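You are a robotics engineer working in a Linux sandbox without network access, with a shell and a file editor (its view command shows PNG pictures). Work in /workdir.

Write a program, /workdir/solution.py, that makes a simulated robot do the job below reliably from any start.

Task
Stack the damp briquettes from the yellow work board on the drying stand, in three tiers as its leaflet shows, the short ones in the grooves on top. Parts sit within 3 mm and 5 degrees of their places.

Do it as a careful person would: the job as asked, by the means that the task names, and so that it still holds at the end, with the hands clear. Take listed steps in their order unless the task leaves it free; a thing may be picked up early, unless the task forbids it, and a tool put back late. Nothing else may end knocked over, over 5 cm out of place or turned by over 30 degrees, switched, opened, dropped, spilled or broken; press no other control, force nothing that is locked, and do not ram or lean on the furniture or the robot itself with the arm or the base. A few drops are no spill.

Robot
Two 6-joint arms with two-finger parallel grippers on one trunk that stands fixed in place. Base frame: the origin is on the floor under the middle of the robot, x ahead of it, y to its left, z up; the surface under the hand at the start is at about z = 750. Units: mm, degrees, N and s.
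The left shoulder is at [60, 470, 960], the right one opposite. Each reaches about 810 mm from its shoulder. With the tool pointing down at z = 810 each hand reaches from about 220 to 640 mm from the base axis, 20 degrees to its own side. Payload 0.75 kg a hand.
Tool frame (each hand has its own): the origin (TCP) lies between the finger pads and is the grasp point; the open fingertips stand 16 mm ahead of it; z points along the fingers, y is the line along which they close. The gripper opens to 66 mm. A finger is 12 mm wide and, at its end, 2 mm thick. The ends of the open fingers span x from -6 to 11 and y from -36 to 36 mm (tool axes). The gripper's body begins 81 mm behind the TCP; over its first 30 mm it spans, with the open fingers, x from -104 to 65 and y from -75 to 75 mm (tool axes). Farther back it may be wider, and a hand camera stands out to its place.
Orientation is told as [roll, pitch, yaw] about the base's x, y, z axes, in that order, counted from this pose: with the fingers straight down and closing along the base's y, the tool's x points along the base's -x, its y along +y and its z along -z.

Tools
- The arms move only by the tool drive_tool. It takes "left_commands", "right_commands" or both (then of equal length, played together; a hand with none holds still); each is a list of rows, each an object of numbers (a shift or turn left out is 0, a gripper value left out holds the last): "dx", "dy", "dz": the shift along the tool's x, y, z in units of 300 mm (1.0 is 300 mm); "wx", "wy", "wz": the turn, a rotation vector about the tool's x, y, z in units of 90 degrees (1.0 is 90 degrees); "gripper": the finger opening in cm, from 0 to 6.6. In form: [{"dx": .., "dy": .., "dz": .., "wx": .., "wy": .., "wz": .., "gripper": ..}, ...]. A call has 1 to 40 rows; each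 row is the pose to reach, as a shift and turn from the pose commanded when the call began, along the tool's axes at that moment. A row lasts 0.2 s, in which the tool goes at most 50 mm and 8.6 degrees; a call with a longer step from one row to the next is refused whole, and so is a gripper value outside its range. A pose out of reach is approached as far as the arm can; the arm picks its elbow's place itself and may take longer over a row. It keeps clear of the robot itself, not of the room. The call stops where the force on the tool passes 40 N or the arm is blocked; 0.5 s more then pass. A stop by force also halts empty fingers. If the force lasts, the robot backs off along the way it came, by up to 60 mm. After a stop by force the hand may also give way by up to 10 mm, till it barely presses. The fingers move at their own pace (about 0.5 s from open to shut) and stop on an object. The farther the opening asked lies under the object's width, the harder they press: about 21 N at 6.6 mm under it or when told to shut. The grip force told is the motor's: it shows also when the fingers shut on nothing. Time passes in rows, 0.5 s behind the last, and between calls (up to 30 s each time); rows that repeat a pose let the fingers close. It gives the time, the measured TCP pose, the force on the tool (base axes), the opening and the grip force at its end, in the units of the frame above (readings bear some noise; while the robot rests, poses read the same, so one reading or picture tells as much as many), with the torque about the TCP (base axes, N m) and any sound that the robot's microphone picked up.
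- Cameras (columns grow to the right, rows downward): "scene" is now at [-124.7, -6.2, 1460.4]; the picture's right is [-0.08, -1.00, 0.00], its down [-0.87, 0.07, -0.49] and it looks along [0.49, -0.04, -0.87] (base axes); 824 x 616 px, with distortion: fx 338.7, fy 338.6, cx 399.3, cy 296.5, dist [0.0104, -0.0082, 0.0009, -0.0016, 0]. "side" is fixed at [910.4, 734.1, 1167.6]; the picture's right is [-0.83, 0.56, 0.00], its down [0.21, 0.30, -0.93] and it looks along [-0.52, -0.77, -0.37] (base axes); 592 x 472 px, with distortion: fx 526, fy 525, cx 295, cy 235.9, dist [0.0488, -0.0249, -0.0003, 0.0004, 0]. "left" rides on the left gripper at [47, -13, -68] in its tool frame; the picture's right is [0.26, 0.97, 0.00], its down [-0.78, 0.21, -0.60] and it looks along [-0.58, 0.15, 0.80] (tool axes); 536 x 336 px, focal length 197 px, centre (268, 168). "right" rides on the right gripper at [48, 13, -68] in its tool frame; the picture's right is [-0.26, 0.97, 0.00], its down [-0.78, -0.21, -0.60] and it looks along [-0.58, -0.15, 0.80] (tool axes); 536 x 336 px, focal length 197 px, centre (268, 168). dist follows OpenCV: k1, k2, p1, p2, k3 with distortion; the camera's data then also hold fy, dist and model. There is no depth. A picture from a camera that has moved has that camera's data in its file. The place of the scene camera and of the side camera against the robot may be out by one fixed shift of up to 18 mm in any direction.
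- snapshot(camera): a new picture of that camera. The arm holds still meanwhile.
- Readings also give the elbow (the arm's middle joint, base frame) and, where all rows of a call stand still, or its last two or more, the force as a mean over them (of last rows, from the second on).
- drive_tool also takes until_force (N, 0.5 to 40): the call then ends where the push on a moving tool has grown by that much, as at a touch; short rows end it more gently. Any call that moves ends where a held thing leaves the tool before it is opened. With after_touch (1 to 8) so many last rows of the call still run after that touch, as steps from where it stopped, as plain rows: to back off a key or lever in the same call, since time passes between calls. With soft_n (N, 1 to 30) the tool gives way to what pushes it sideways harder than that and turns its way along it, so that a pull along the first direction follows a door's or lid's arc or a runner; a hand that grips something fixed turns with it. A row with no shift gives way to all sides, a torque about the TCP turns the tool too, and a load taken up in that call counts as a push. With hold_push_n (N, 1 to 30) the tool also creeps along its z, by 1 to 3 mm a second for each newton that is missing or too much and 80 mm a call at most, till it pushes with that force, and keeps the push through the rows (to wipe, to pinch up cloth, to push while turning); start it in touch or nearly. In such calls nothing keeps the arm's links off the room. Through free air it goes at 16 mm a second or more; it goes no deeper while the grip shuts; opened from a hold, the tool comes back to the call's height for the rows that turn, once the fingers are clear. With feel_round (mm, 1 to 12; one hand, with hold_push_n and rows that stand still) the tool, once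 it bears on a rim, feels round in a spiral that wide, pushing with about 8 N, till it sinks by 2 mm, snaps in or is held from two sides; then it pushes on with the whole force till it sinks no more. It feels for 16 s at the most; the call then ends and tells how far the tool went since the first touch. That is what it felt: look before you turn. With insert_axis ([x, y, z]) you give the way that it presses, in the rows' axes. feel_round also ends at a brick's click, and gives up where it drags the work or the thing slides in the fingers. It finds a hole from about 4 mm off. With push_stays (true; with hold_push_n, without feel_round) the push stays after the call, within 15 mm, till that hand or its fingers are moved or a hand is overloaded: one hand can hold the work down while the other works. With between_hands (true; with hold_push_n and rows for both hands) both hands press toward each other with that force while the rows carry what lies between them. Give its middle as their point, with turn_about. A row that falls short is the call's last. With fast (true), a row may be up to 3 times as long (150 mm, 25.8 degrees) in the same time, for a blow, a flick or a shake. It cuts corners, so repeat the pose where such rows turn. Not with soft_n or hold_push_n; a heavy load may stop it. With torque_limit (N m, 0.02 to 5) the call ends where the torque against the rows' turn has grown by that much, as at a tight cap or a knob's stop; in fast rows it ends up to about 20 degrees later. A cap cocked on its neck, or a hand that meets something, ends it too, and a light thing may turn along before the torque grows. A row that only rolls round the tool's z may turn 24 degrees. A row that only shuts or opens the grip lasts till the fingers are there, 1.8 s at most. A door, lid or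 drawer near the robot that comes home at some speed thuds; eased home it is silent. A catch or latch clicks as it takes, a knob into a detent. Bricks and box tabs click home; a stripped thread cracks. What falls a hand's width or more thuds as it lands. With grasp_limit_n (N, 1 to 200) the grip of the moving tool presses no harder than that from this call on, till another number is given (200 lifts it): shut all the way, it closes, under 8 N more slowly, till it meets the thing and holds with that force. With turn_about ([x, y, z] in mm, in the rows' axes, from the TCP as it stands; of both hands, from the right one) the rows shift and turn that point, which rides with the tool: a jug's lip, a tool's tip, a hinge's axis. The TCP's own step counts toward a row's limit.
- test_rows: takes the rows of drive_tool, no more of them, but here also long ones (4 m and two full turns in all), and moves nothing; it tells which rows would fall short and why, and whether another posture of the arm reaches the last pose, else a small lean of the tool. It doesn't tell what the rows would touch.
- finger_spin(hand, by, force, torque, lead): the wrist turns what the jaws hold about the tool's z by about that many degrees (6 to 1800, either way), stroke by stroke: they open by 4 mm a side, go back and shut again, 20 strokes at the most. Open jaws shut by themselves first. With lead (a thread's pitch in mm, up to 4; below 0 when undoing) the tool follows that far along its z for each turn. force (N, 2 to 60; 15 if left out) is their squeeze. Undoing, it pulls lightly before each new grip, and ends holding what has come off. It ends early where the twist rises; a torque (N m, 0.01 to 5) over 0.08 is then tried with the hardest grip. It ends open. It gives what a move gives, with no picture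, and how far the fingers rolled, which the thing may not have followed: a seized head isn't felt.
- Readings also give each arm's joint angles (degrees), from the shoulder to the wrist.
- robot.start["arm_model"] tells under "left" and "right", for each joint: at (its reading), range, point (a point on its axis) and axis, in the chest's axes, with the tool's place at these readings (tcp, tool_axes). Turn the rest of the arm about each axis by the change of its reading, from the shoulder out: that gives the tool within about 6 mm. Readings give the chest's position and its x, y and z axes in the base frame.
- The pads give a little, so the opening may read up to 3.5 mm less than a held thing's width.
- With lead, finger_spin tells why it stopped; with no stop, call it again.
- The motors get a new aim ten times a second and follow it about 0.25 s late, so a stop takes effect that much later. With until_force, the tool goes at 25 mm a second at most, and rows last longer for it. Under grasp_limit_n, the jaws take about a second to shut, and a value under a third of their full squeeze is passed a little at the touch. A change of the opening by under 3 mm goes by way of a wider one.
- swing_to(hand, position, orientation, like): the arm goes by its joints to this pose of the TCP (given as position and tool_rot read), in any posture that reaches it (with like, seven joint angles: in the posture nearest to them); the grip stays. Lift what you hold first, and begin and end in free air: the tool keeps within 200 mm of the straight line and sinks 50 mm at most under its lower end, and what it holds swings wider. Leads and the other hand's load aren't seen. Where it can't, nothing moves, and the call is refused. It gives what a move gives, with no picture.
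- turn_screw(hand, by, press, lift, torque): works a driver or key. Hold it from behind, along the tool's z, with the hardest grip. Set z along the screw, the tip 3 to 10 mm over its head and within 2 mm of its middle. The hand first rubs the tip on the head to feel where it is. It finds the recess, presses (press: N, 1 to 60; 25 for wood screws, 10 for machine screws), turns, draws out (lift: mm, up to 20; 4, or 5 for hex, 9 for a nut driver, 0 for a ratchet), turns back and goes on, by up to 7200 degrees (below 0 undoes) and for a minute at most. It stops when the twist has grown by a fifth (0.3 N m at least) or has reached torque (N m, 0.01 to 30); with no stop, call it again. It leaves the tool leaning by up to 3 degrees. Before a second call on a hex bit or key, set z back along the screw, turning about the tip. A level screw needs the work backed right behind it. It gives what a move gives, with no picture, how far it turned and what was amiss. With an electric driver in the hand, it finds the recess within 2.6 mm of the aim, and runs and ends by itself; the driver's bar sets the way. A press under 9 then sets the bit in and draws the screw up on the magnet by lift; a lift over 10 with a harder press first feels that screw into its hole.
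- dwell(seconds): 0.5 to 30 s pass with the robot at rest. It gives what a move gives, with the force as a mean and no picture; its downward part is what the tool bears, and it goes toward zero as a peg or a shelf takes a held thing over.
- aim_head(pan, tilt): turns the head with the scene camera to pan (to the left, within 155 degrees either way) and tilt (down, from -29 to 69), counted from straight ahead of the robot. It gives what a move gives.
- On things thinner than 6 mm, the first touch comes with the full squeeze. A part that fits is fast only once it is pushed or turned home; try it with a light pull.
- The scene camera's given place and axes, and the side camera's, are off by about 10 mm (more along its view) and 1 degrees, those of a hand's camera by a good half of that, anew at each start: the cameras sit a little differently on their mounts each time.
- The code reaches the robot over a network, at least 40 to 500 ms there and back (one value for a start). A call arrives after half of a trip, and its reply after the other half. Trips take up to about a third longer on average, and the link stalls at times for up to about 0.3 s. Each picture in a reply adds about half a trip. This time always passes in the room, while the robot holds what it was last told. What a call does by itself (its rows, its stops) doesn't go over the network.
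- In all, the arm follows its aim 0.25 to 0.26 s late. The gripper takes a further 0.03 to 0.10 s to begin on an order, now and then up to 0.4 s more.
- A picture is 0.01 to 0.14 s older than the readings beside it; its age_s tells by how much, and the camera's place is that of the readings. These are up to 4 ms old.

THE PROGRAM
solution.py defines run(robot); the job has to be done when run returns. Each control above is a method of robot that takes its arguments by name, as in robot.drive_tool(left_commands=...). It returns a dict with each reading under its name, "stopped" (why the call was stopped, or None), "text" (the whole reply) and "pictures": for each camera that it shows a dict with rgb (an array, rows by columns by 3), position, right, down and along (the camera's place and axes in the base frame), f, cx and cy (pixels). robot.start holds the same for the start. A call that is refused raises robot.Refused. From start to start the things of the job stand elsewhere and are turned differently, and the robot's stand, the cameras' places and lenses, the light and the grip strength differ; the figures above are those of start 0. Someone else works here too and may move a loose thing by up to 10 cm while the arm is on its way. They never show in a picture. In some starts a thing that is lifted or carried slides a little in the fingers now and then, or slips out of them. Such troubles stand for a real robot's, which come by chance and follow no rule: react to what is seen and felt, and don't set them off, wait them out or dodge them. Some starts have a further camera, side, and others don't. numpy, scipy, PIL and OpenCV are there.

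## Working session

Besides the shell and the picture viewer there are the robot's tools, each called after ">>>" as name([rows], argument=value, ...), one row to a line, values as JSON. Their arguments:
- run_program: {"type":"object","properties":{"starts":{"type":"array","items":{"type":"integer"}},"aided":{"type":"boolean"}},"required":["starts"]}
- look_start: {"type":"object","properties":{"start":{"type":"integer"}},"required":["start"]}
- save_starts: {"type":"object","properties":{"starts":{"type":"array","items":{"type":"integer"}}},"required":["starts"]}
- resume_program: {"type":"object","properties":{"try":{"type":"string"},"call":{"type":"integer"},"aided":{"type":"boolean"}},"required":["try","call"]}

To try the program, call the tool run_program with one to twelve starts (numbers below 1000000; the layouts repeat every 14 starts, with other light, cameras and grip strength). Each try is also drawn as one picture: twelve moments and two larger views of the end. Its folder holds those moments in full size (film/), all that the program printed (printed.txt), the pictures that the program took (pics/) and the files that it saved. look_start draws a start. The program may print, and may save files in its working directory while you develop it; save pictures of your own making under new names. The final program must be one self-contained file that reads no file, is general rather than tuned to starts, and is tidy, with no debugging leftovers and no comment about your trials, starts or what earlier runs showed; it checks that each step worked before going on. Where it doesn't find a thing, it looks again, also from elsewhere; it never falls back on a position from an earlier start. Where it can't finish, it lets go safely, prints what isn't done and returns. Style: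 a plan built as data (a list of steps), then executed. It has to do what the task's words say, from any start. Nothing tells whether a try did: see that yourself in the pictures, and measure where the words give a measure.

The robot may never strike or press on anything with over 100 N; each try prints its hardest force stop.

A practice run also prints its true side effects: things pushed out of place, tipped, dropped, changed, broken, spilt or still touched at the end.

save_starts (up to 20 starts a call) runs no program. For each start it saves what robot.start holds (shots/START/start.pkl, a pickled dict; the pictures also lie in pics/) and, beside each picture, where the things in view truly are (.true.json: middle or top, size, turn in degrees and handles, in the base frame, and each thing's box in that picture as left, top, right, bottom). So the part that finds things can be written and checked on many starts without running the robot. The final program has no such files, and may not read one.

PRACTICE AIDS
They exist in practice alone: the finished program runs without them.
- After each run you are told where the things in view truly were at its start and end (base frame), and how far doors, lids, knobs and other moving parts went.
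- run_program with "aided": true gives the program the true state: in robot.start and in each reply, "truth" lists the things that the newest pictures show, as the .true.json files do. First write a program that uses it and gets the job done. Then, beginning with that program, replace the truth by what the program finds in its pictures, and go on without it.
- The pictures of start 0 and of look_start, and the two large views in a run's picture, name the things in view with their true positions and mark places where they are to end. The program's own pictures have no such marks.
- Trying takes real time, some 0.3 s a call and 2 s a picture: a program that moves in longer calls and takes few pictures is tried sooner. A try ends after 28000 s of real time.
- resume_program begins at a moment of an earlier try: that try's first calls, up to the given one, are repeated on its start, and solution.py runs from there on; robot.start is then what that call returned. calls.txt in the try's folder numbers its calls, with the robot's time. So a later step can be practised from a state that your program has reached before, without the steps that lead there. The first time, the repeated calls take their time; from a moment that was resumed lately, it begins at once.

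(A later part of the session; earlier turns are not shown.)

```bash
cd /workdir && ls && wc -l src/* && cat build.py && cat tmp/devtail.py && cat tmp/h2.py
```

```text
build.py
pics
runs
shots
solution.py
src
start0
tmp
  178 src/a_geom.py
   50 src/b_shapes.py
   82 src/c2_search.py
  237 src/c_view.py
  227 src/d_arm.py
  200 src/e_world.py
  211 src/f_plan.py
  333 src/g_job.py
 1518 total
import sys,glob
src='\n\n'.join(open(f).read().strip('\n')+'\n' for f in ['src/%s.py'%m for m in ('a_geom','b_shapes','c_view','c2_search','d_arm','e_world','f_plan','g_job')])
if 'final' not in sys.argv:
    src+=open('tmp/devtail.py').read()
    for a in sys.argv[1:]: src+='\n'+open(a).read()
open('solution.py','w').write(src); compile(src,'solution.py','exec'); print(src.count('\n'),'lines')


# ================================================================ DEV
import pickle, time, traceback, builtins
DEV = dict(calls=[], log=[], looks=[], t0=time.process_time())
def note(*a): DEV['log'].append('%d %.0f ' % (len(DEV['calls']), DEV.get('clock', 0)) + ' '.join(str(x) for x in a))
def print(*a): note('PRINT', *a); builtins.print(len(DEV['calls']), *a)
def f1(v, n=1): return ' '.join('%.*f' % (n, x) for x in np.ravel(v))
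class Recorder:
    def __init__(s, robot): s.robot, s.start, s.Refused = robot, robot.start, robot.Refused
    def __getattr__(s, name):
        def call(**kw):
            t = time.time(); rep = getattr(s.robot, name)(**kw); DEV.setdefault('wall', []).append(time.time() - t)
            keep = {k: v for k, v in rep.items() if k != 'text' or rep.get('stopped')}
            DEV['calls'].append((name, kw, keep)); DEV['clock'] = rep.get('clock', DEV.get('clock', 0))
            if rep.get('stopped'): note('STOP', rep['text'][:600])
            return rep
        return call
def wrap(cls, name, before=None, after=None):
    inner = getattr(cls, name)
    def outer(*a, **k):
        c = before(*a, **k) if before else None
        r = inner(*a, **k)
        if after: after(c, r, *a, **k)
        return r
    setattr(cls, name, outer)
def tag(b): return b.shape.name[:2].upper() if b.place is not None else b.shape.name[:2]
_fit = fit
def fit(view, bodies, wanted, doubt=None, pivot=None, riders=(), spans=(14, 6, 4)):
    p0, v0, t = [b.pose for b in bodies], view.pose, time.process_time()
    r = _fit(view, bodies, wanted, doubt, pivot, riders, spans)
    DEV['looks'].append(dict(call=len(DEV['calls']), v0=v0, v=view.pose, doubt=doubt, pivot=pivot, spans=spans, riders=[bodies.index(b) for b in riders],
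        bodies=[(b.shape.name if b.shape.name != 'finger' else 'finger%d' % (1 if b.shape is FINGERS[1] else -1), a, b.pose, b in wanted, b.slack, b.support, b.seen) for a, b in zip(p0, bodies)]))
    note('  fit#%d' % (len(DEV['looks']) - 1), 'step', f1(r[0]), '|', ' '.join('%s%s%.0f/%d' % ('*' if b in riders else '', tag(b), 100 * b.support, b.seen) for b in wanted if b.seen > 7), '%.1fs' % (time.process_time() - t))
    return r
def _dr(c, r, arm, path, *a, **k):
    note('    drive', arm.name[0], len(path), 'miss', f1(step_between(arm.calibration.forward(path[-1]), arm.tool)), 'dq', f1(path[-1] - c, 2), 'err', f1(arm.joints - path[-1], 2), 'F', f1(DEV['calls'][-1][2][arm.name + '_wrist_force'], 0))
wrap(Arm, 'drive', lambda arm, *a, **k: arm.joints, _dr)
wrap(Arm, 'grip', None, lambda c, r, arm, *a, **k: note('   grip', a, arm.width, DEV['calls'][-1][2][arm.name + '_finger_force']))
def _hold(word):
    def f(job, h, *a):
        T = h.target.pose @ h.turn @ h.grip.pose
        note(word, h.arm.name, h.target.shape.name[:5], f1(h.target.at, 0), 'hd %.0f' % heading(h.target.pose), 'place' if h.target.place is not None else '', 'z', f1(T[:3, 2], 2), 'grip', f1(h.grip.pose[:3, 3]), 'q', f1(h.arm.calibration.solve(T), 0))
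    return f
def _put(c, r, job, h, *a):
    S = job.world.stand.pose
    note('PLACED', ' ; '.join('%s %s' % (tag(p), f1((inverse(S) @ p.pose - p.place)[:3, 3]) + ' %.1fd' % misfit(p, S @ p.place)[1]) for p in job.world.parts if p.place is not None and p.place is h.target.place), 'lags', f1(h.arm.lags, 2))
wrap(Job, 'take', _hold('TAKE')); wrap(Job, 'put', _hold('PUT'), _put)
def _lk(c, r, job, arm, *a, **k):
    if arm.held is not None: note('   inhand', f1(arm.in_hand[:3, 3]), 'axis', f1(arm.in_hand[:3, 0], 3), 'up', f1(arm.in_hand[:3, 2], 2), 'w', arm.width)
wrap(Job, 'look', None, _lk)
SHAPES = {s.name: s for s in (LONG, SHORT, RAIL, STAND, BOARD, TABLE, LEAFLET, BIN, PLATFORM)}
ALL_PLACES = [p for s in PLAN for p in s.places]
def state_of(job):
    w = job.world
    body = lambda b: (b.shape.name, b.pose, next((i for i, p in enumerate(ALL_PLACES) if p is b.place), None), {k: v for k, v in vars(b).items() if k not in ('shape', 'pose', 'place')})
    return dict(eye=job.eye, fixed=[body(b) for b in (w.stand, w.board, w.table, w.platform)], clutter=[body(b) for b in w.clutter], parts=[body(b) for b in w.parts],
                arms=[dict(errors=a.calibration.errors, doubt=a.calibration.doubt, lags=a.lags.copy(), mount=a.mount, aim=a.aim, joints=a.joints, width=a.width, held=a.held is not None) for a in job.arms])
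def restore(job, s):
    def body(n, T, i, extra):
        b = Body(SHAPES[n], np.array(T), None if i is None else ALL_PLACES[i]); return b
    w = job.world = World.__new__(World); job.eye = np.array(s['eye'])
    w.stand, w.board, w.table, w.platform = [body(*b) for b in s['fixed']]; w.clutter = [body(*b) for b in s['clutter']]; w.parts = [body(*b) for b in s['parts']]
    for a, d in zip(job.arms, s['arms']):
        a.calibration.errors, a.calibration.doubt, a.lags, a.mount, a.aim, a.joints, a.width = (np.array(d[k]) if k != 'width' else d[k] for k in ('errors', 'doubt', 'lags', 'mount', 'aim', 'joints', 'width'))
def _sv(job):
    DEV.setdefault('states', {})[len(DEV['calls'])] = state_of(job); note('SCENE')
wrap(Job, 'scene_view', lambda job: _sv(job) if job.world else None)
wrap(Job, 'survey', None, lambda c, r, job: note('SURVEY', [len(job.world.loose(s)) for s in (LONG, SHORT, RAIL)], 'cpu %.0f' % (time.process_time() - DEV['t0'])))
wrap(Job, 'get_ready', lambda job: DEV.__setitem__('job', job))
_run = run
def run(robot):
    rec = Recorder(robot)
    try:
        HOOK(rec) if 'HOOK' in globals() else _run(rec)
    except Exception:
        print(traceback.format_exc()[-900:])
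    finally:
        job = DEV.pop('job', None)
        if job and job.world: DEV['end'] = state_of(job)
        DEV['start'] = dict(rec.start)
        open('log.txt', 'w').write('\n'.join(DEV['log']) + '\n')
        for _, _, rep in DEV['calls']:
            for p in (rep.get('pictures') or {}).values():
                if isinstance(p['rgb'], np.ndarray): p['rgb'] = cv2.imencode('.png', p['rgb'])[1].tobytes()
        pickle.dump(DEV, open('dev.pkl', 'wb'))
PLAN[:] = [PLAN[1], PLAN[3]]
```

```bash
cd /workdir && cat src/a_geom.py src/b_shapes.py
```

```text
import itertools
from collections import namedtuple

import cv2
import numpy as np
from scipy.spatial.transform import Rotation


class Trouble(Exception):
    """Something did not work out."""


# ---------------------------------------------------------------- poses (4 x 4, or arrays of them; mm and degrees)

X, Y, Z = np.eye(3)
DOWN = np.diag([-1.0, 1.0, -1.0])     # the tool's axes with the fingers straight down


def pose(position=(0, 0, 0), axes=np.eye(3)):
    position = np.asarray(position, float)
    T = np.zeros(np.broadcast_shapes(position.shape[:-1], axes.shape[:-2]) + (4, 4))
    T[..., :3, :3], T[..., :3, 3], T[..., 3, 3] = axes, position, 1
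    return T


def turn(axis, degrees):
    vector = np.asarray(axis, float) * np.asarray(degrees, float)[..., None]
    return Rotation.from_rotvec(vector.reshape(-1, 3), degrees=True).as_matrix().reshape(*vector.shape, 3)


def turned(axis, degrees):
    return pose(axes=turn(axis, degrees))


def turn_of(axes):
    """The rotation vector of a rotation matrix, in degrees."""
    return Rotation.from_matrix(axes.reshape(-1, 3, 3)).as_rotvec(degrees=True).reshape(axes.shape[:-1])


def inverse(T):
    return np.linalg.inv(T)


def apply(T, points):
    shift = T[:3, 3] if T.ndim == 2 else T[..., None, :3, 3]
    return np.asarray(points, float) @ np.swapaxes(T[..., :3, :3], -1, -2) + shift


def shifted(T, by):
    return pose(T[..., :3, 3] + by, T[..., :3, :3])


def step_pose(step):
    """The pose of a step: a shift in mm and a rotation vector in degrees."""
    return pose(step[..., :3], turn(step[..., 3:], 1))


def step_of(T):
    return np.concatenate([T[..., :3, 3], turn_of(T[..., :3, :3])], -1)


def step_between(A, B):
    """The step from pose A to pose B, along the world's axes."""
    return step_of(pose(B[..., :3, 3] - A[..., :3, 3], B[..., :3, :3] @ np.swapaxes(A[..., :3, :3], -1, -2)))


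def unit(v):
    return v / (np.linalg.norm(v, axis=-1, keepdims=True) + 1e-12)


def size(v):
    return float(np.linalg.norm(v))


def heading(T):
    """The direction of a pose's x axis seen from above, in degrees."""
    return float(np.degrees(np.arctan2(T[1, 0], T[0, 0])))


def levelled(T):
    """The pose rolled about its x axis till its y axis is level."""
    across = unit(np.cross(Z, T[:3, 0]))
    return pose(T[:3, 3], np.c_[T[:3, 0], across, np.cross(T[:3, 0], across)])


# ---------------------------------------------------------------- shapes

NOTHING, WOOD, PEG, BLUE, COAL, YELLOW, ORANGE, FINGER, WHITE = range(9)


class Solid:
    """A convex piece, lofted through rings of corners, with points along its edges."""

    def __init__(self, rings, material, smooth=False, spacing=2.5):
        rings = np.asarray(rings, float)
        levels, n = rings.shape[:2]
        self.material, self.corners = material, rings.reshape(-1, 3)
        middle = self.corners.mean(0)

        def plane(face):
            centre = face.mean(0)
            normal = unit(np.cross(face - centre, np.roll(face, -1, 0) - centre).sum(0))
            normal *= np.sign(normal @ (centre - middle))
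            return np.r_[normal, normal @ centre]

        caps = [plane(rings[0]), plane(rings[-1])]
        sides = [[plane(np.array([rings[k, i - 1], rings[k, i], rings[k + 1, i], rings[k + 1, i - 1]]))
                  for i in range(n)] for k in range(levels - 1)]
        self.planes = np.array(caps + sum(sides, []))
        bands = [[caps[0]] * n] + sides + [[caps[1]] * n]
        edges = [(rings[k, i - 1], rings[k, i], bands[k][i], bands[k + 1][i])
                 for k in range(levels) for i in range(n)]
        edges += [(rings[k, i], rings[k + 1, i], sides[k][i], sides[k][(i + 1) % n])
                  for k in range(levels - 1) for i in range(n)]
        rows = []
        for a, b, left, right in edges:
            count = max(1, int(size(b - a) / spacing + 0.37))
            rows += [np.r_[a + (b - a) * (j + 0.5) / count, unit(b - a), left[:3], right[:3], smooth]
                     for j in range(count)]
        self.edges = np.array(rows)

    def hit(self, origin, rays):
        """How far along each ray the piece begins (inf for a miss), and on which face."""
        toward = rays @ self.planes[:, :3].T
        reach = (self.planes[:, 3] - self.planes[:, :3] @ origin) / np.where(toward == 0, 1e-12, toward)
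        entries = np.where(toward < 0, reach, -np.inf)
        face, enter = entries.argmax(1), entries.max(1)
        leave = np.where(toward >= 0, reach, np.inf).min(1)
        return np.where((enter < leave) & (enter > 0), enter, np.inf), face

    def distance(self, points):
        """A lower bound of each point's distance from the piece, below zero inside it."""
        return (points @ self.planes[:, :3].T - self.planes[:, 3]).max(1)


def box(low, high, material, spacing=2.5):
    (a, b, c), (d, e, f) = low, high
    return Solid([[(a, b, z), (d, b, z), (d, e, z), (a, e, z)] for z in (c, f)], material, spacing=spacing)


def lathe(profile, material, place, n):
    """A round piece about the z axis of place, from (height, radius) pairs."""
    angles = (np.arange(n) + 0.5) * 2 * np.pi / n
    rings = [apply(place, np.c_[r * np.cos(angles), r * np.sin(angles), np.full(n, z)]) for z, r in profile]
    return Solid(rings, material, smooth=True)


class Shape:
    def __init__(self, name, solids):
        self.name, self.solids = name, solids
        self.edges = np.vstack([s.edges for s in solids])
        self.corners = np.vstack([s.corners for s in solids])
        self.hull = box(self.corners.min(0) - 0.1, self.corners.max(0) + 0.1, NOTHING, spacing=1e4)
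        self.probes = self.edges[::1 + len(self.edges) // 150, :3]


class Body:
    """A shape at a pose. Slack is how far a fit may move it: mm along its own axes, degrees about its pivot."""

    def __init__(self, shape, T, place=None):
        self.shape, self.pose, self.slack, self.pivot = shape, T, None, pose()
        self.support, self.seen = 0.0, 0
        self.place = place     # for a stacked part, its place on the stand

    @property
    def at(self):
        return self.pose[:3, 3]


def gaps(points, bodies, radii=0.0, enough=40.0):
    """How far each ball is from the nearest of these bodies, up to enough."""
    nearest, radii = np.full(len(points), enough), np.broadcast_to(radii, len(points))
    for body in bodies:
        local = (points - body.at) @ body.pose[:3, :3]
        near = np.flatnonzero(body.shape.hull.distance(local) - radii < nearest)
        for solid in body.shape.solids if len(near) else ():
            nearest[near] = np.minimum(nearest[near], solid.distance(local[near]) - radii[near])
    return nearest


# ---------------------------------------------------------------- the things of the job (mm)
# A part's x axis runs along its length. A briquette's origin is its middle, a rail's is level with its feet.

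TABLE_TOP, BOARD_TOP = 750.0, 759.0     # these two heights define the program's world frame
BOARD_HALF = np.array([174.5, 329.5])
RADIUS, NOTCH_PITCH, RAIL_GAP, FIRST_TIER, TIER, PEG_AT = 17.5, 54.0, 56.0, 28.0, 56.0, 121.0


def rail_solids(y, foot, under, top):
    """Two legs with pegs, and between them a beam with teeth."""
    solids = [box((-108, y - 7, under), (108, y + 7, top), WOOD)]
    teeth = [((x - 18.8, 0), (x + 18.8, 0), (x, 13.8)) for x in (-NOTCH_PITCH, 0, NOTCH_PITCH)]
    for end in (-1, 1):
        x = end * PEG_AT
        solids += [box((x - 13, y - 13, foot), (x + 13, y + 13, top), WOOD),
                   lathe([(0, 5.3), (11.6, 5.3), (14.9, 3.1)], PEG, pose((x, y, top)), 12)]
        teeth.append(((end * 89, 0), (end * 104.4, 0), (end * 104.4, 10.9)))
    return solids + [Solid([[(x, y + face, top + z) for x, z in tooth] for face in (-7, 7)], WOOD) for tooth in teeth]


def briquette(name, half):
    profile = [(-half, 15), (4.9 - half, 18), (half - 4.9, 18), (half, 15)]
    return Shape(name, [lathe(profile, COAL, turned(Y, 90), 20)])


def finger(side):
    """A finger in the tool's axes, with its pad at y = 0. Only its first piece is exact."""
    def ring(z, back, front, inner, outer):
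        return [(front, side * inner, z), (back, side * inner, z), (back, side * outer, z), (front, side * outer, z)]

    tip, waist = ring(16, -1.1, 8.7, -0.1, 1.4), ring(-14, -12.2, 14.8, 3, 14.3)
    knee, root = ring(-38, -23, 22, 6, 30), ring(-81, -42, 22, 11, 62)
    return Shape("finger", [Solid([tip, waist], FINGER, spacing=1), Solid([waist, knee], FINGER, spacing=1e3),
                            Solid([knee, root], FINGER, spacing=1e3)])


LONG, SHORT = briquette("long briquette", 41), briquette("short briquette", 25.5)
RAIL = Shape("rail", rail_solids(0, 0, 45, TIER))
STAND = Shape("stand", [box((-139, -57, 0), (139, 57, 17), BLUE)]
              + rail_solids(-RAIL_GAP / 2, 17, 17, FIRST_TIER) + rail_solids(RAIL_GAP / 2, 17, 17, FIRST_TIER))
BOARD = Shape("board", [box((*-BOARD_HALF, TABLE_TOP - BOARD_TOP), (*BOARD_HALF, 0), YELLOW, spacing=5)])
TABLE = Shape("table", [box((-500, -900, -300), (500, 900, 0), ORANGE, spacing=1e4)])
LEAFLET = Shape("leaflet", [box((0, -214, 0), (191, 214, 4), NOTHING, spacing=1e4),
                            Solid([[(0, y, 0), (25, y, 0), (158, y, 268), (151, y, 268)] for y in (-214, 214)],
                                  NOTHING, spacing=1e4)])
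BIN = Shape("bin", [box((-220, -160, 0), (240, 160, 100), NOTHING, spacing=1e4)])
PLATFORM = Shape("robot's platform", [box((-400, -700, 700), (170, 700, 850), NOTHING, spacing=1e4)])
FINGERS = {side: finger(side) for side in (-1, 1)}
```

```bash
cd /workdir && cat src/c_view.py src/c2_search.py
```

```text
# ---------------------------------------------------------------- pictures, and fitting shapes to them

TINT = np.array([(0, 0), (0.05, 0.13), (0.19, 0.12), (-0.11, -0.20), (-0.02, -0.01),    # each material's
                 (0.07, 0.28), (0.40, 0.11), (0.02, 0.0)])                              # (r - g, g - b) / brightness


def tint_of(rgb):
    total = rgb.sum(-1, keepdims=True) + 25
    return (rgb[..., :2] - rgb[..., 1:]) / total


class View:
    """A picture without distortion, and the pose of its camera (x right, y down, z ahead)."""

    def __init__(self, picture):
        rgb = np.asarray(picture["rgb"], np.float32)
        self.f = np.array([picture["f"], picture.get("fy", picture["f"])], float)
        self.centre = np.array([picture["cx"], picture["cy"]], float) - 0.5
        if picture.get("dist") is not None:
            K = np.array([[self.f[0], 0, self.centre[0]], [0, self.f[1], self.centre[1]], [0, 0, 1]])
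            rgb = cv2.undistort(rgb, K, np.asarray(picture["dist"], float))
        self.rgb = cv2.GaussianBlur(rgb, (0, 0), 0.7)
        self.limits = np.array(rgb.shape[1::-1]) - 1
        axes = Rotation.from_matrix(np.array([picture[k] for k in ("right", "down", "along")]).T)
        self.pose = pose(picture["position"], axes.as_matrix())

    def project(self, points):
        local = apply(inverse(self.pose), points)
        return local[..., :2] / np.maximum(local[..., 2:], 1.0) * self.f + self.centre

    def rays(self, pixels):
        flat = (np.asarray(pixels, float) - self.centre) / self.f
        return unit(np.c_[flat, np.ones(len(flat))]) @ self.pose[:3, :3].T

    def shows(self, pixels, border=0):
        return ((pixels >= border) & (pixels <= self.limits - border)).all(-1)

    def sample(self, image, pixels):
        pixels = pixels.astype(np.float32)
        return cv2.remap(image, pixels[..., 0], pixels[..., 1], cv2.INTER_LINEAR, borderMode=cv2.BORDER_REPLICATE)

    def onto(self, pixels, height):
        """The points at that height which show at these pixels."""
        rays = self.rays(pixels)
        return self.pose[:3, 3] + rays * (height - self.pose[2, 3]) / rays[:, 2:]

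    def likeness(self, material):
        """For each pixel, from -1 to 1: does it show this material? WHITE and COAL differ in brightness."""
        tint, light = tint_of(self.rgb), self.rgb.max(-1) / np.percentile(self.rgb.max(-1), 90)
        rivals = {BLUE, YELLOW, ORANGE} if material == COAL else {BLUE, YELLOW, ORANGE, WOOD, COAL}
        own = COAL if material == WHITE else material
        gaps = [np.linalg.norm(tint - TINT[m], axis=-1) for m in [own] + list(rivals - {own})]
        like = np.clip((np.min(gaps[1:], axis=0) - gaps[0]) / 0.04 + (material == COAL) * 0.8, -1, 1)
        if own == COAL:
            like = np.minimum(like, np.clip((light - 0.5) * (12 if material == WHITE else -12), -1, 1))
        return like.astype(np.float32)

    def outline(self, shape, place, border=4):
        """The patch of pixels that a shape would cover, and the column and row where the patch begins."""
        pieces = [np.clip(self.project(apply(place, s.corners)), -600, 1400) for s in shape.solids]
        low = np.floor(np.vstack(pieces).min(0)).astype(int) - border
        patch = np.zeros(np.ceil(np.vstack(pieces).max(0) - low).astype(int)[::-1] + border + 1, np.uint8)
        for corners in pieces:
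            cv2.fillConvexPoly(patch, cv2.convexHull(np.round((corners - low) * 8).astype(np.int32)), 1, shift=3)
        return cv2.erode(patch, np.ones((2, 2), np.uint8)), low

    def cast(self, bodies, pixels):
        """What the bodies would show at these pixels: distance, material, face normal, body number."""
        rays, n = self.rays(pixels), len(pixels)
        distance, material = np.full(n, np.inf), np.zeros(n, int)
        normal, owner = np.zeros((n, 3)), np.full(n, -1)
        for number, body in enumerate(bodies):
            axes = body.pose[:3, :3]
            origin, local = (self.pose[:3, 3] - body.at) @ axes, rays @ axes
            hull = body.shape.hull
            near = np.arange(n)
            if hull.distance(origin[None])[0] > 0:
                near = np.flatnonzero(hull.hit(origin, local)[0] < distance)
            for solid in body.shape.solids if len(near) else ():
                reach, face = solid.hit(origin, local[near])
                first = reach < distance[near]
                i = near[first]
                distance[i], material[i], owner[i] = reach[first], solid.material, number
                normal[i] = solid.planes[face[first], :3] @ axes.T
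        return distance, material, normal, owner


Edges = namedtuple("Edges", "body row point pixel across sides")


def visible_edges(view, bodies, wanted, pitch=4):
    """Points on those edges of the wanted bodies that should show in the picture."""
    eye, found = view.pose[:3, 3], []
    for number, body in enumerate(bodies):
        if body not in wanted:
            continue
        edges = body.shape.edges
        sight = apply(inverse(body.pose), eye) - edges[:, :3]
        left, right = (sight * edges[:, 6:9]).sum(1) > 0, (sight * edges[:, 9:12]).sum(1) > 0
        rows = np.flatnonzero(np.where(edges[:, 12] > 0, left != right, left | right))
        points = apply(body.pose, edges[rows, :3])
        pixels = view.project(points)
        along = view.project(points + 0.5 * edges[rows, 3:6] @ body.pose[:3, :3].T) - pixels
        across = unit(along)[:, ::-1] * (1, -1)
        good = view.shows(pixels, 3) & ((points - eye) @ view.pose[:3, 2] > 15)
        slant = np.round(np.arctan2(along[:, 1], along[:, 0]) % np.pi / 0.8)
        cells = np.round(pixels / pitch) @ (8.0, 8000.0) + slant
        keep = np.flatnonzero(good)[np.unique(cells[good], return_index=True)[1]]
        found.append((np.full(len(keep), number), rows[keep], points[keep], pixels[keep], across[keep]))
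    number, rows, points, pixels, across = (np.concatenate(column) for column in zip(*found))
    probes = pixels[:, None] + across[:, None] * np.array([-2.5, -0.6, 0.6, 2.5])[:, None]
    distance, material, normal, owner = (a.reshape(len(pixels), 4, *a.shape[1:])
                                         for a in view.cast(bodies, probes.reshape(-1, 2)))
    own_distance = np.linalg.norm(points - eye, axis=1)[:, None]
    hidden = (distance < own_distance - 8 - own_distance / 50)[:, 1:3]
    own = ((owner == number[:, None])[:, 1:3] & ~hidden).any(1) & ~hidden.any(1)
    plain = (material[:, 0] == material[:, 1]) & (material[:, 2] == material[:, 3])
    sides = material[:, 1:3]
    crease = (sides == WOOD).all(1) & ((normal[:, 1] * normal[:, 2]).sum(1) < 0.9)
    of_finger = np.array([b.shape.solids[0].material == FINGER for b in bodies])[number]
    usable = np.where(of_finger, (sides == FINGER).any(1), ~np.isin(sides, (NOTHING, FINGER)).any(1))
    keep = own & plain & usable & ((sides[:, 0] != sides[:, 1]) | crease)
    return Edges(number[keep], rows[keep], points[keep], pixels[keep], across[keep], sides[keep])


def edge_evidence(view, edges, span):
    """Across each edge point: how much each pixel looks like that edge, and where the edge then lies."""
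    offsets = np.arange(-span - 3, span + 4)
    pixels = edges.pixel[:, None] + edges.across[:, None] * offsets[:, None]
    rgb = view.sample(view.rgb, pixels)
    tint, light = tint_of(rgb), np.log(rgb.sum(-1) + 30)

    def rise(a):
        return (a[:, 4:-2] + a[:, 5:-1] - a[:, 2:-4] - a[:, 1:-5]) / 2

    before, after = edges.sides.T
    expected = TINT[after] - TINT[before]
    strength = (rise(tint) * expected[:, None]).sum(-1) / ((expected ** 2).sum(1)[:, None] + 1e-9)
    middle = (tint[:, 5:-1] + tint[:, 1:-5] - (TINT[after] + TINT[before])[:, None]) / 2
    strength *= np.exp(-(middle ** 2).sum(-1) / (2 * 0.11 ** 2))
    crease, finger = before == after, (edges.sides == FINGER).any(1)
    strength[crease] = np.minimum(np.abs(rise(light))[crease] * 1.5, 0.35)
    if finger.any():
        first = (before == FINGER)[:, None]
        inner = np.where(first, rgb[:, :-6].max(-1), rgb[:, 6:].max(-1))
        strength[finger] = (rise(light) * np.where(first, 0.9, -0.9) * np.clip((100 - inner) / 40, 0, 1))[finger]
    strength = np.tanh(np.maximum(strength, 0) * 1.5) * view.shows(pixels, 1)[:, 3:-3]

    contrast = rgb[:, 6:] - rgb[:, :-6]
    slopes = np.stack([((rgb[:, k + 1:rgb.shape[1] - 5 + k] - rgb[:, k:rgb.shape[1] - 6 + k]) * contrast).sum(-1)
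                       for k in range(6)], -1)
    slopes = np.maximum(slopes, 0) ** 2 + 1e-6
    exact = offsets[3:-3] + slopes @ (np.arange(6) - 2.5) / slopes.sum(-1)
    return strength, exact


def pixel_rates(view, edges, frame):
    """How far each edge point moves across itself for each mm and degree of a step in that frame."""
    local = apply(inverse(view.pose), edges.point)
    lateral = edges.across * view.f / local[:, 2:]
    pull = np.c_[lateral, -(lateral * local[:, :2]).sum(1) / local[:, 2]] @ view.pose[:3, :3].T @ frame[:3, :3]
    return np.c_[pull, np.radians(np.cross(apply(inverse(frame), edges.point), pull))]


def best_guess(strength, rates, span, tries=1500):
    """The step (in standard deviations), of many drawn at random, that lays the most edge points on edges."""
    rng, lines = np.random.default_rng(0), np.arange(len(rates))[:, None]
    mean = np.zeros(6)
    for shrink, blur in ((1.0, max(3.0, span / 7)), (0.4, max(2.0, span / 14)), (0.15, 1.2)):
        wide = cv2.GaussianBlur(strength.astype(np.float32), (0, 1), blur)
        steps = mean + shrink * rng.standard_normal((tries, 6))
        steps[0] = mean
        index = np.round(rates @ steps.T).astype(int) + span
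        score = (wide[lines, np.clip(index, 0, 2 * span)] * (np.abs(index - span) <= span)).mean(0)
        mean = steps[np.argmax(score * np.exp(-0.01 * (steps ** 2).sum(1)))]
    return mean


def fit(view, bodies, wanted, doubt=None, pivot=None, riders=(), spans=(14, 6, 4)):
    """Move the camera and the wanted bodies that have slack till their edges match the picture.

    The camera steps in the frame pivot, as far as the covariance doubt allows, and the riders go with it.
    Each wanted body is told the share of its edge points that found an edge.
    Returns the camera's step and its covariance."""
    movers = [b for b in wanted if b.slack is not None]
    roots = [np.zeros((6, 6)) if doubt is None else np.linalg.cholesky(doubt + 1e-8 * np.eye(6))]
    roots += [np.diag(b.slack) for b in movers]
    total, normal = np.zeros(6 * len(roots)), np.eye(6 * len(roots))
    pivot = view.pose if pivot is None else pivot
    for body in wanted:
        body.support, body.seen = 0.0, 0
    for span in spans:
        edges = visible_edges(view, bodies, wanted)
        if len(edges.body) < 6:
            break
        strength, exact = edge_evidence(view, edges, span)
        rides = np.isin(edges.body, [bodies.index(b) for b in riders])
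        rates = [-pixel_rates(view, edges, pivot) * ~rides[:, None]]
        rates += [pixel_rates(view, edges, b.pose @ b.pivot) * (edges.body == bodies.index(b))[:, None] for b in movers]
        rates, step = np.hstack([r @ root for r, root in zip(rates, roots)]), np.zeros(len(total))
        for block in range(0, len(total), 6) if span > 8 else ():
            part = slice(block, block + 6)
            rows = np.flatnonzero(np.abs(rates[:, part]).sum(1) > 0.3)
            if len(rows) > 5:
                moved = np.round(rates[rows] @ step).astype(int)[:, None] + np.arange(2 * span + 1)
                seen = np.take_along_axis(strength[rows], np.clip(moved, 0, 2 * span), 1)
                step[part] = best_guess(seen, rates[rows, part], span)
        offsets, lines = np.arange(-span, span + 1), np.arange(len(rates))
        for width in (3.5, 2.5, 2.0, 1.5) if span > 4 else (2.0, 1.5, 1.2):
            predicted = rates @ step
            pick = (strength ** 2 * np.exp(-(offsets - predicted[:, None]) ** 2 / (8 * width ** 2))).argmax(1)
            wish, trust = exact[lines, pick], strength[lines, pick]
            weight = trust ** 2 / (1 + ((wish - predicted) / width) ** 2) ** 2 / 4
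            normal = rates.T @ (rates * weight[:, None]) + np.eye(len(total))
            step = np.linalg.solve(normal, rates.T @ (weight * wish) - total)
        total += step
        carried = pivot @ step_pose(roots[0] @ step[:6]) @ inverse(pivot)
        view.pose, pivot = carried @ view.pose, carried @ pivot
        for body in riders:
            body.pose = carried @ body.pose
        for k, body in enumerate(movers, 1):
            body.pose = body.pose @ body.pivot @ step_pose(roots[k] @ step[6 * k:6 * k + 6]) @ inverse(body.pivot)
        matched = (trust > 0.3) & (np.abs(wish - rates @ step) < 2)
        for body in wanted:
            own = (edges.body == bodies.index(body)) & (edges.sides[:, 0] != edges.sides[:, 1])
            body.seen = int(own.sum())
            body.support = float(matched[own].mean()) if body.seen else 0.0
    return roots[0] @ total[:6], roots[0] @ inverse(normal)[:6, :6] @ roots[0].T


def choose(view, bodies, part, guesses, spans=(10, 5, 4)):
    """Make a part that one of the guesses (shape, pose) which, once fitted, the picture bears out best."""
    results = []
    for part.shape, part.pose in guesses:
        fit(view, bodies, [part], spans=spans)
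        results.append(((2 * part.support - 1) * part.seen, part.shape, part.pose, part.support, part.seen))
    _, part.shape, part.pose, part.support, part.seen = max(results, key=lambda result: result[0])


# ---------------------------------------------------------------- searching a picture for shapes

Find = namedtuple("Find", "score fill crowd shape pose")


def window(image, low, shape):
    """A part of an image, filled up with zeros where it sticks out."""
    move = np.float32([[1, 0, -low[0]], [0, 1, -low[1]]])
    return cv2.warpAffine(image, move, (int(shape[1]), int(shape[0])), flags=cv2.INTER_NEAREST)


def blank(view, image, body, grow=1):
    """Count the pixels of a body as unknown."""
    patch, low = view.outline(body.shape, body.pose)
    image[window(cv2.dilate(patch, None, iterations=grow), -low, image.shape) > 0] = 0


class Template:
    """The outline of a shape at a pose, to be slid over the picture by up to reach mm."""

    def __init__(self, view, shape, place, reach):
        self.view, self.shape, self.pose = view, shape, place
        self.middle = apply(place, shape.corners.mean(0))
        steps = view.project(self.middle + np.array([0 * X, X, Y]))
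        steps = steps[1:] - steps[0]
        self.slide = np.ceil(reach * np.abs(steps).max(0)).astype(int).clip(1, 150)
        self.pixel_area = (size(self.middle - view.pose[:3, 3]) / view.f[0]) ** 2
        inside, self.low = view.outline(shape, place)
        self.inside = inside.astype(np.float32)
        self.rim = cv2.dilate(self.inside, None, iterations=2) - self.inside

    def best(self, image):
        height, width = self.inside.shape
        area = window(image, self.low - self.slide, (height, width) + 2 * self.slide[::-1])
        _, score, _, (column, row) = cv2.minMaxLoc(cv2.matchTemplate(area, self.inside - self.rim, cv2.TM_CCORR))
        under = area[row:row + height, column:column + width]
        fill, crowd = ((under * part).sum() / (part.sum() + 1) for part in (self.inside, self.rim))
        pixel = self.view.project(self.middle) + (column, row) - self.slide
        moved = self.view.onto(pixel[None], self.middle[2])[0] - self.middle
        return Find(score * self.pixel_area, fill, crowd, self.shape, shifted(self.pose, moved))


def search(view, image, guesses, reach, least_fill):
    """Explain what the image marks by shapes near the guesses (shape, pose), the best match first."""
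    templates = [Template(view, shape, place, reach) for shape, place in guesses]
    found, before = [], -1
    while templates and len(found) > before:
        before, scores = len(found), np.array([t.best(image).score for t in templates])
        while scores.max() > 0:
            k = scores.argmax()
            find = templates[k].best(image)
            if find.score < scores[k] - 1e-3:
                scores[k] = find.score
            elif find.fill < least_fill or find.crowd > 0:
                scores[k] = 0
            else:
                found.append(Template(view, find.shape, find.pose, 8).best(image))
                blank(view, image, found[-1])
    return found


def blob_middles(view, image, height):
    """The middles of the patches that the image marks, at that height, the largest first."""
    marked = cv2.morphologyEx((image > 0).astype(np.uint8), cv2.MORPH_CLOSE, np.ones((9, 9), np.uint8))
    _, _, stats, middles = cv2.connectedComponentsWithStats(cv2.erode(marked, None))
    order = 1 + np.argsort(-stats[1:, cv2.CC_STAT_AREA])
    return view.onto(middles[order], height)


def find_one(view, image, shape, height, headings, near, within):
    """The best match of a large flat-standing shape to one of the largest marked patches near a point."""
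    finds, lift = [], shape.corners.mean(0)
    for middle in [m for m in blob_middles(view, image, height + lift[2]) if size(m[:2] - near[:2]) < within][:3]:
        places = [pose(middle - turn(Z, a) @ lift, turn(Z, a)) for a in headings]
        find = max((Template(view, shape, p, 60).best(image) for p in places), key=lambda f: f.score)
        for spread in (6, 2):
            places = [find.pose @ turned(Z, a) for a in np.linspace(-spread, spread, 5)]
            find = max((Template(view, shape, p, 20).best(image) for p in places), key=lambda f: f.score)
        finds.append(find)
    return max(finds, key=lambda f: f.score, default=None)
```

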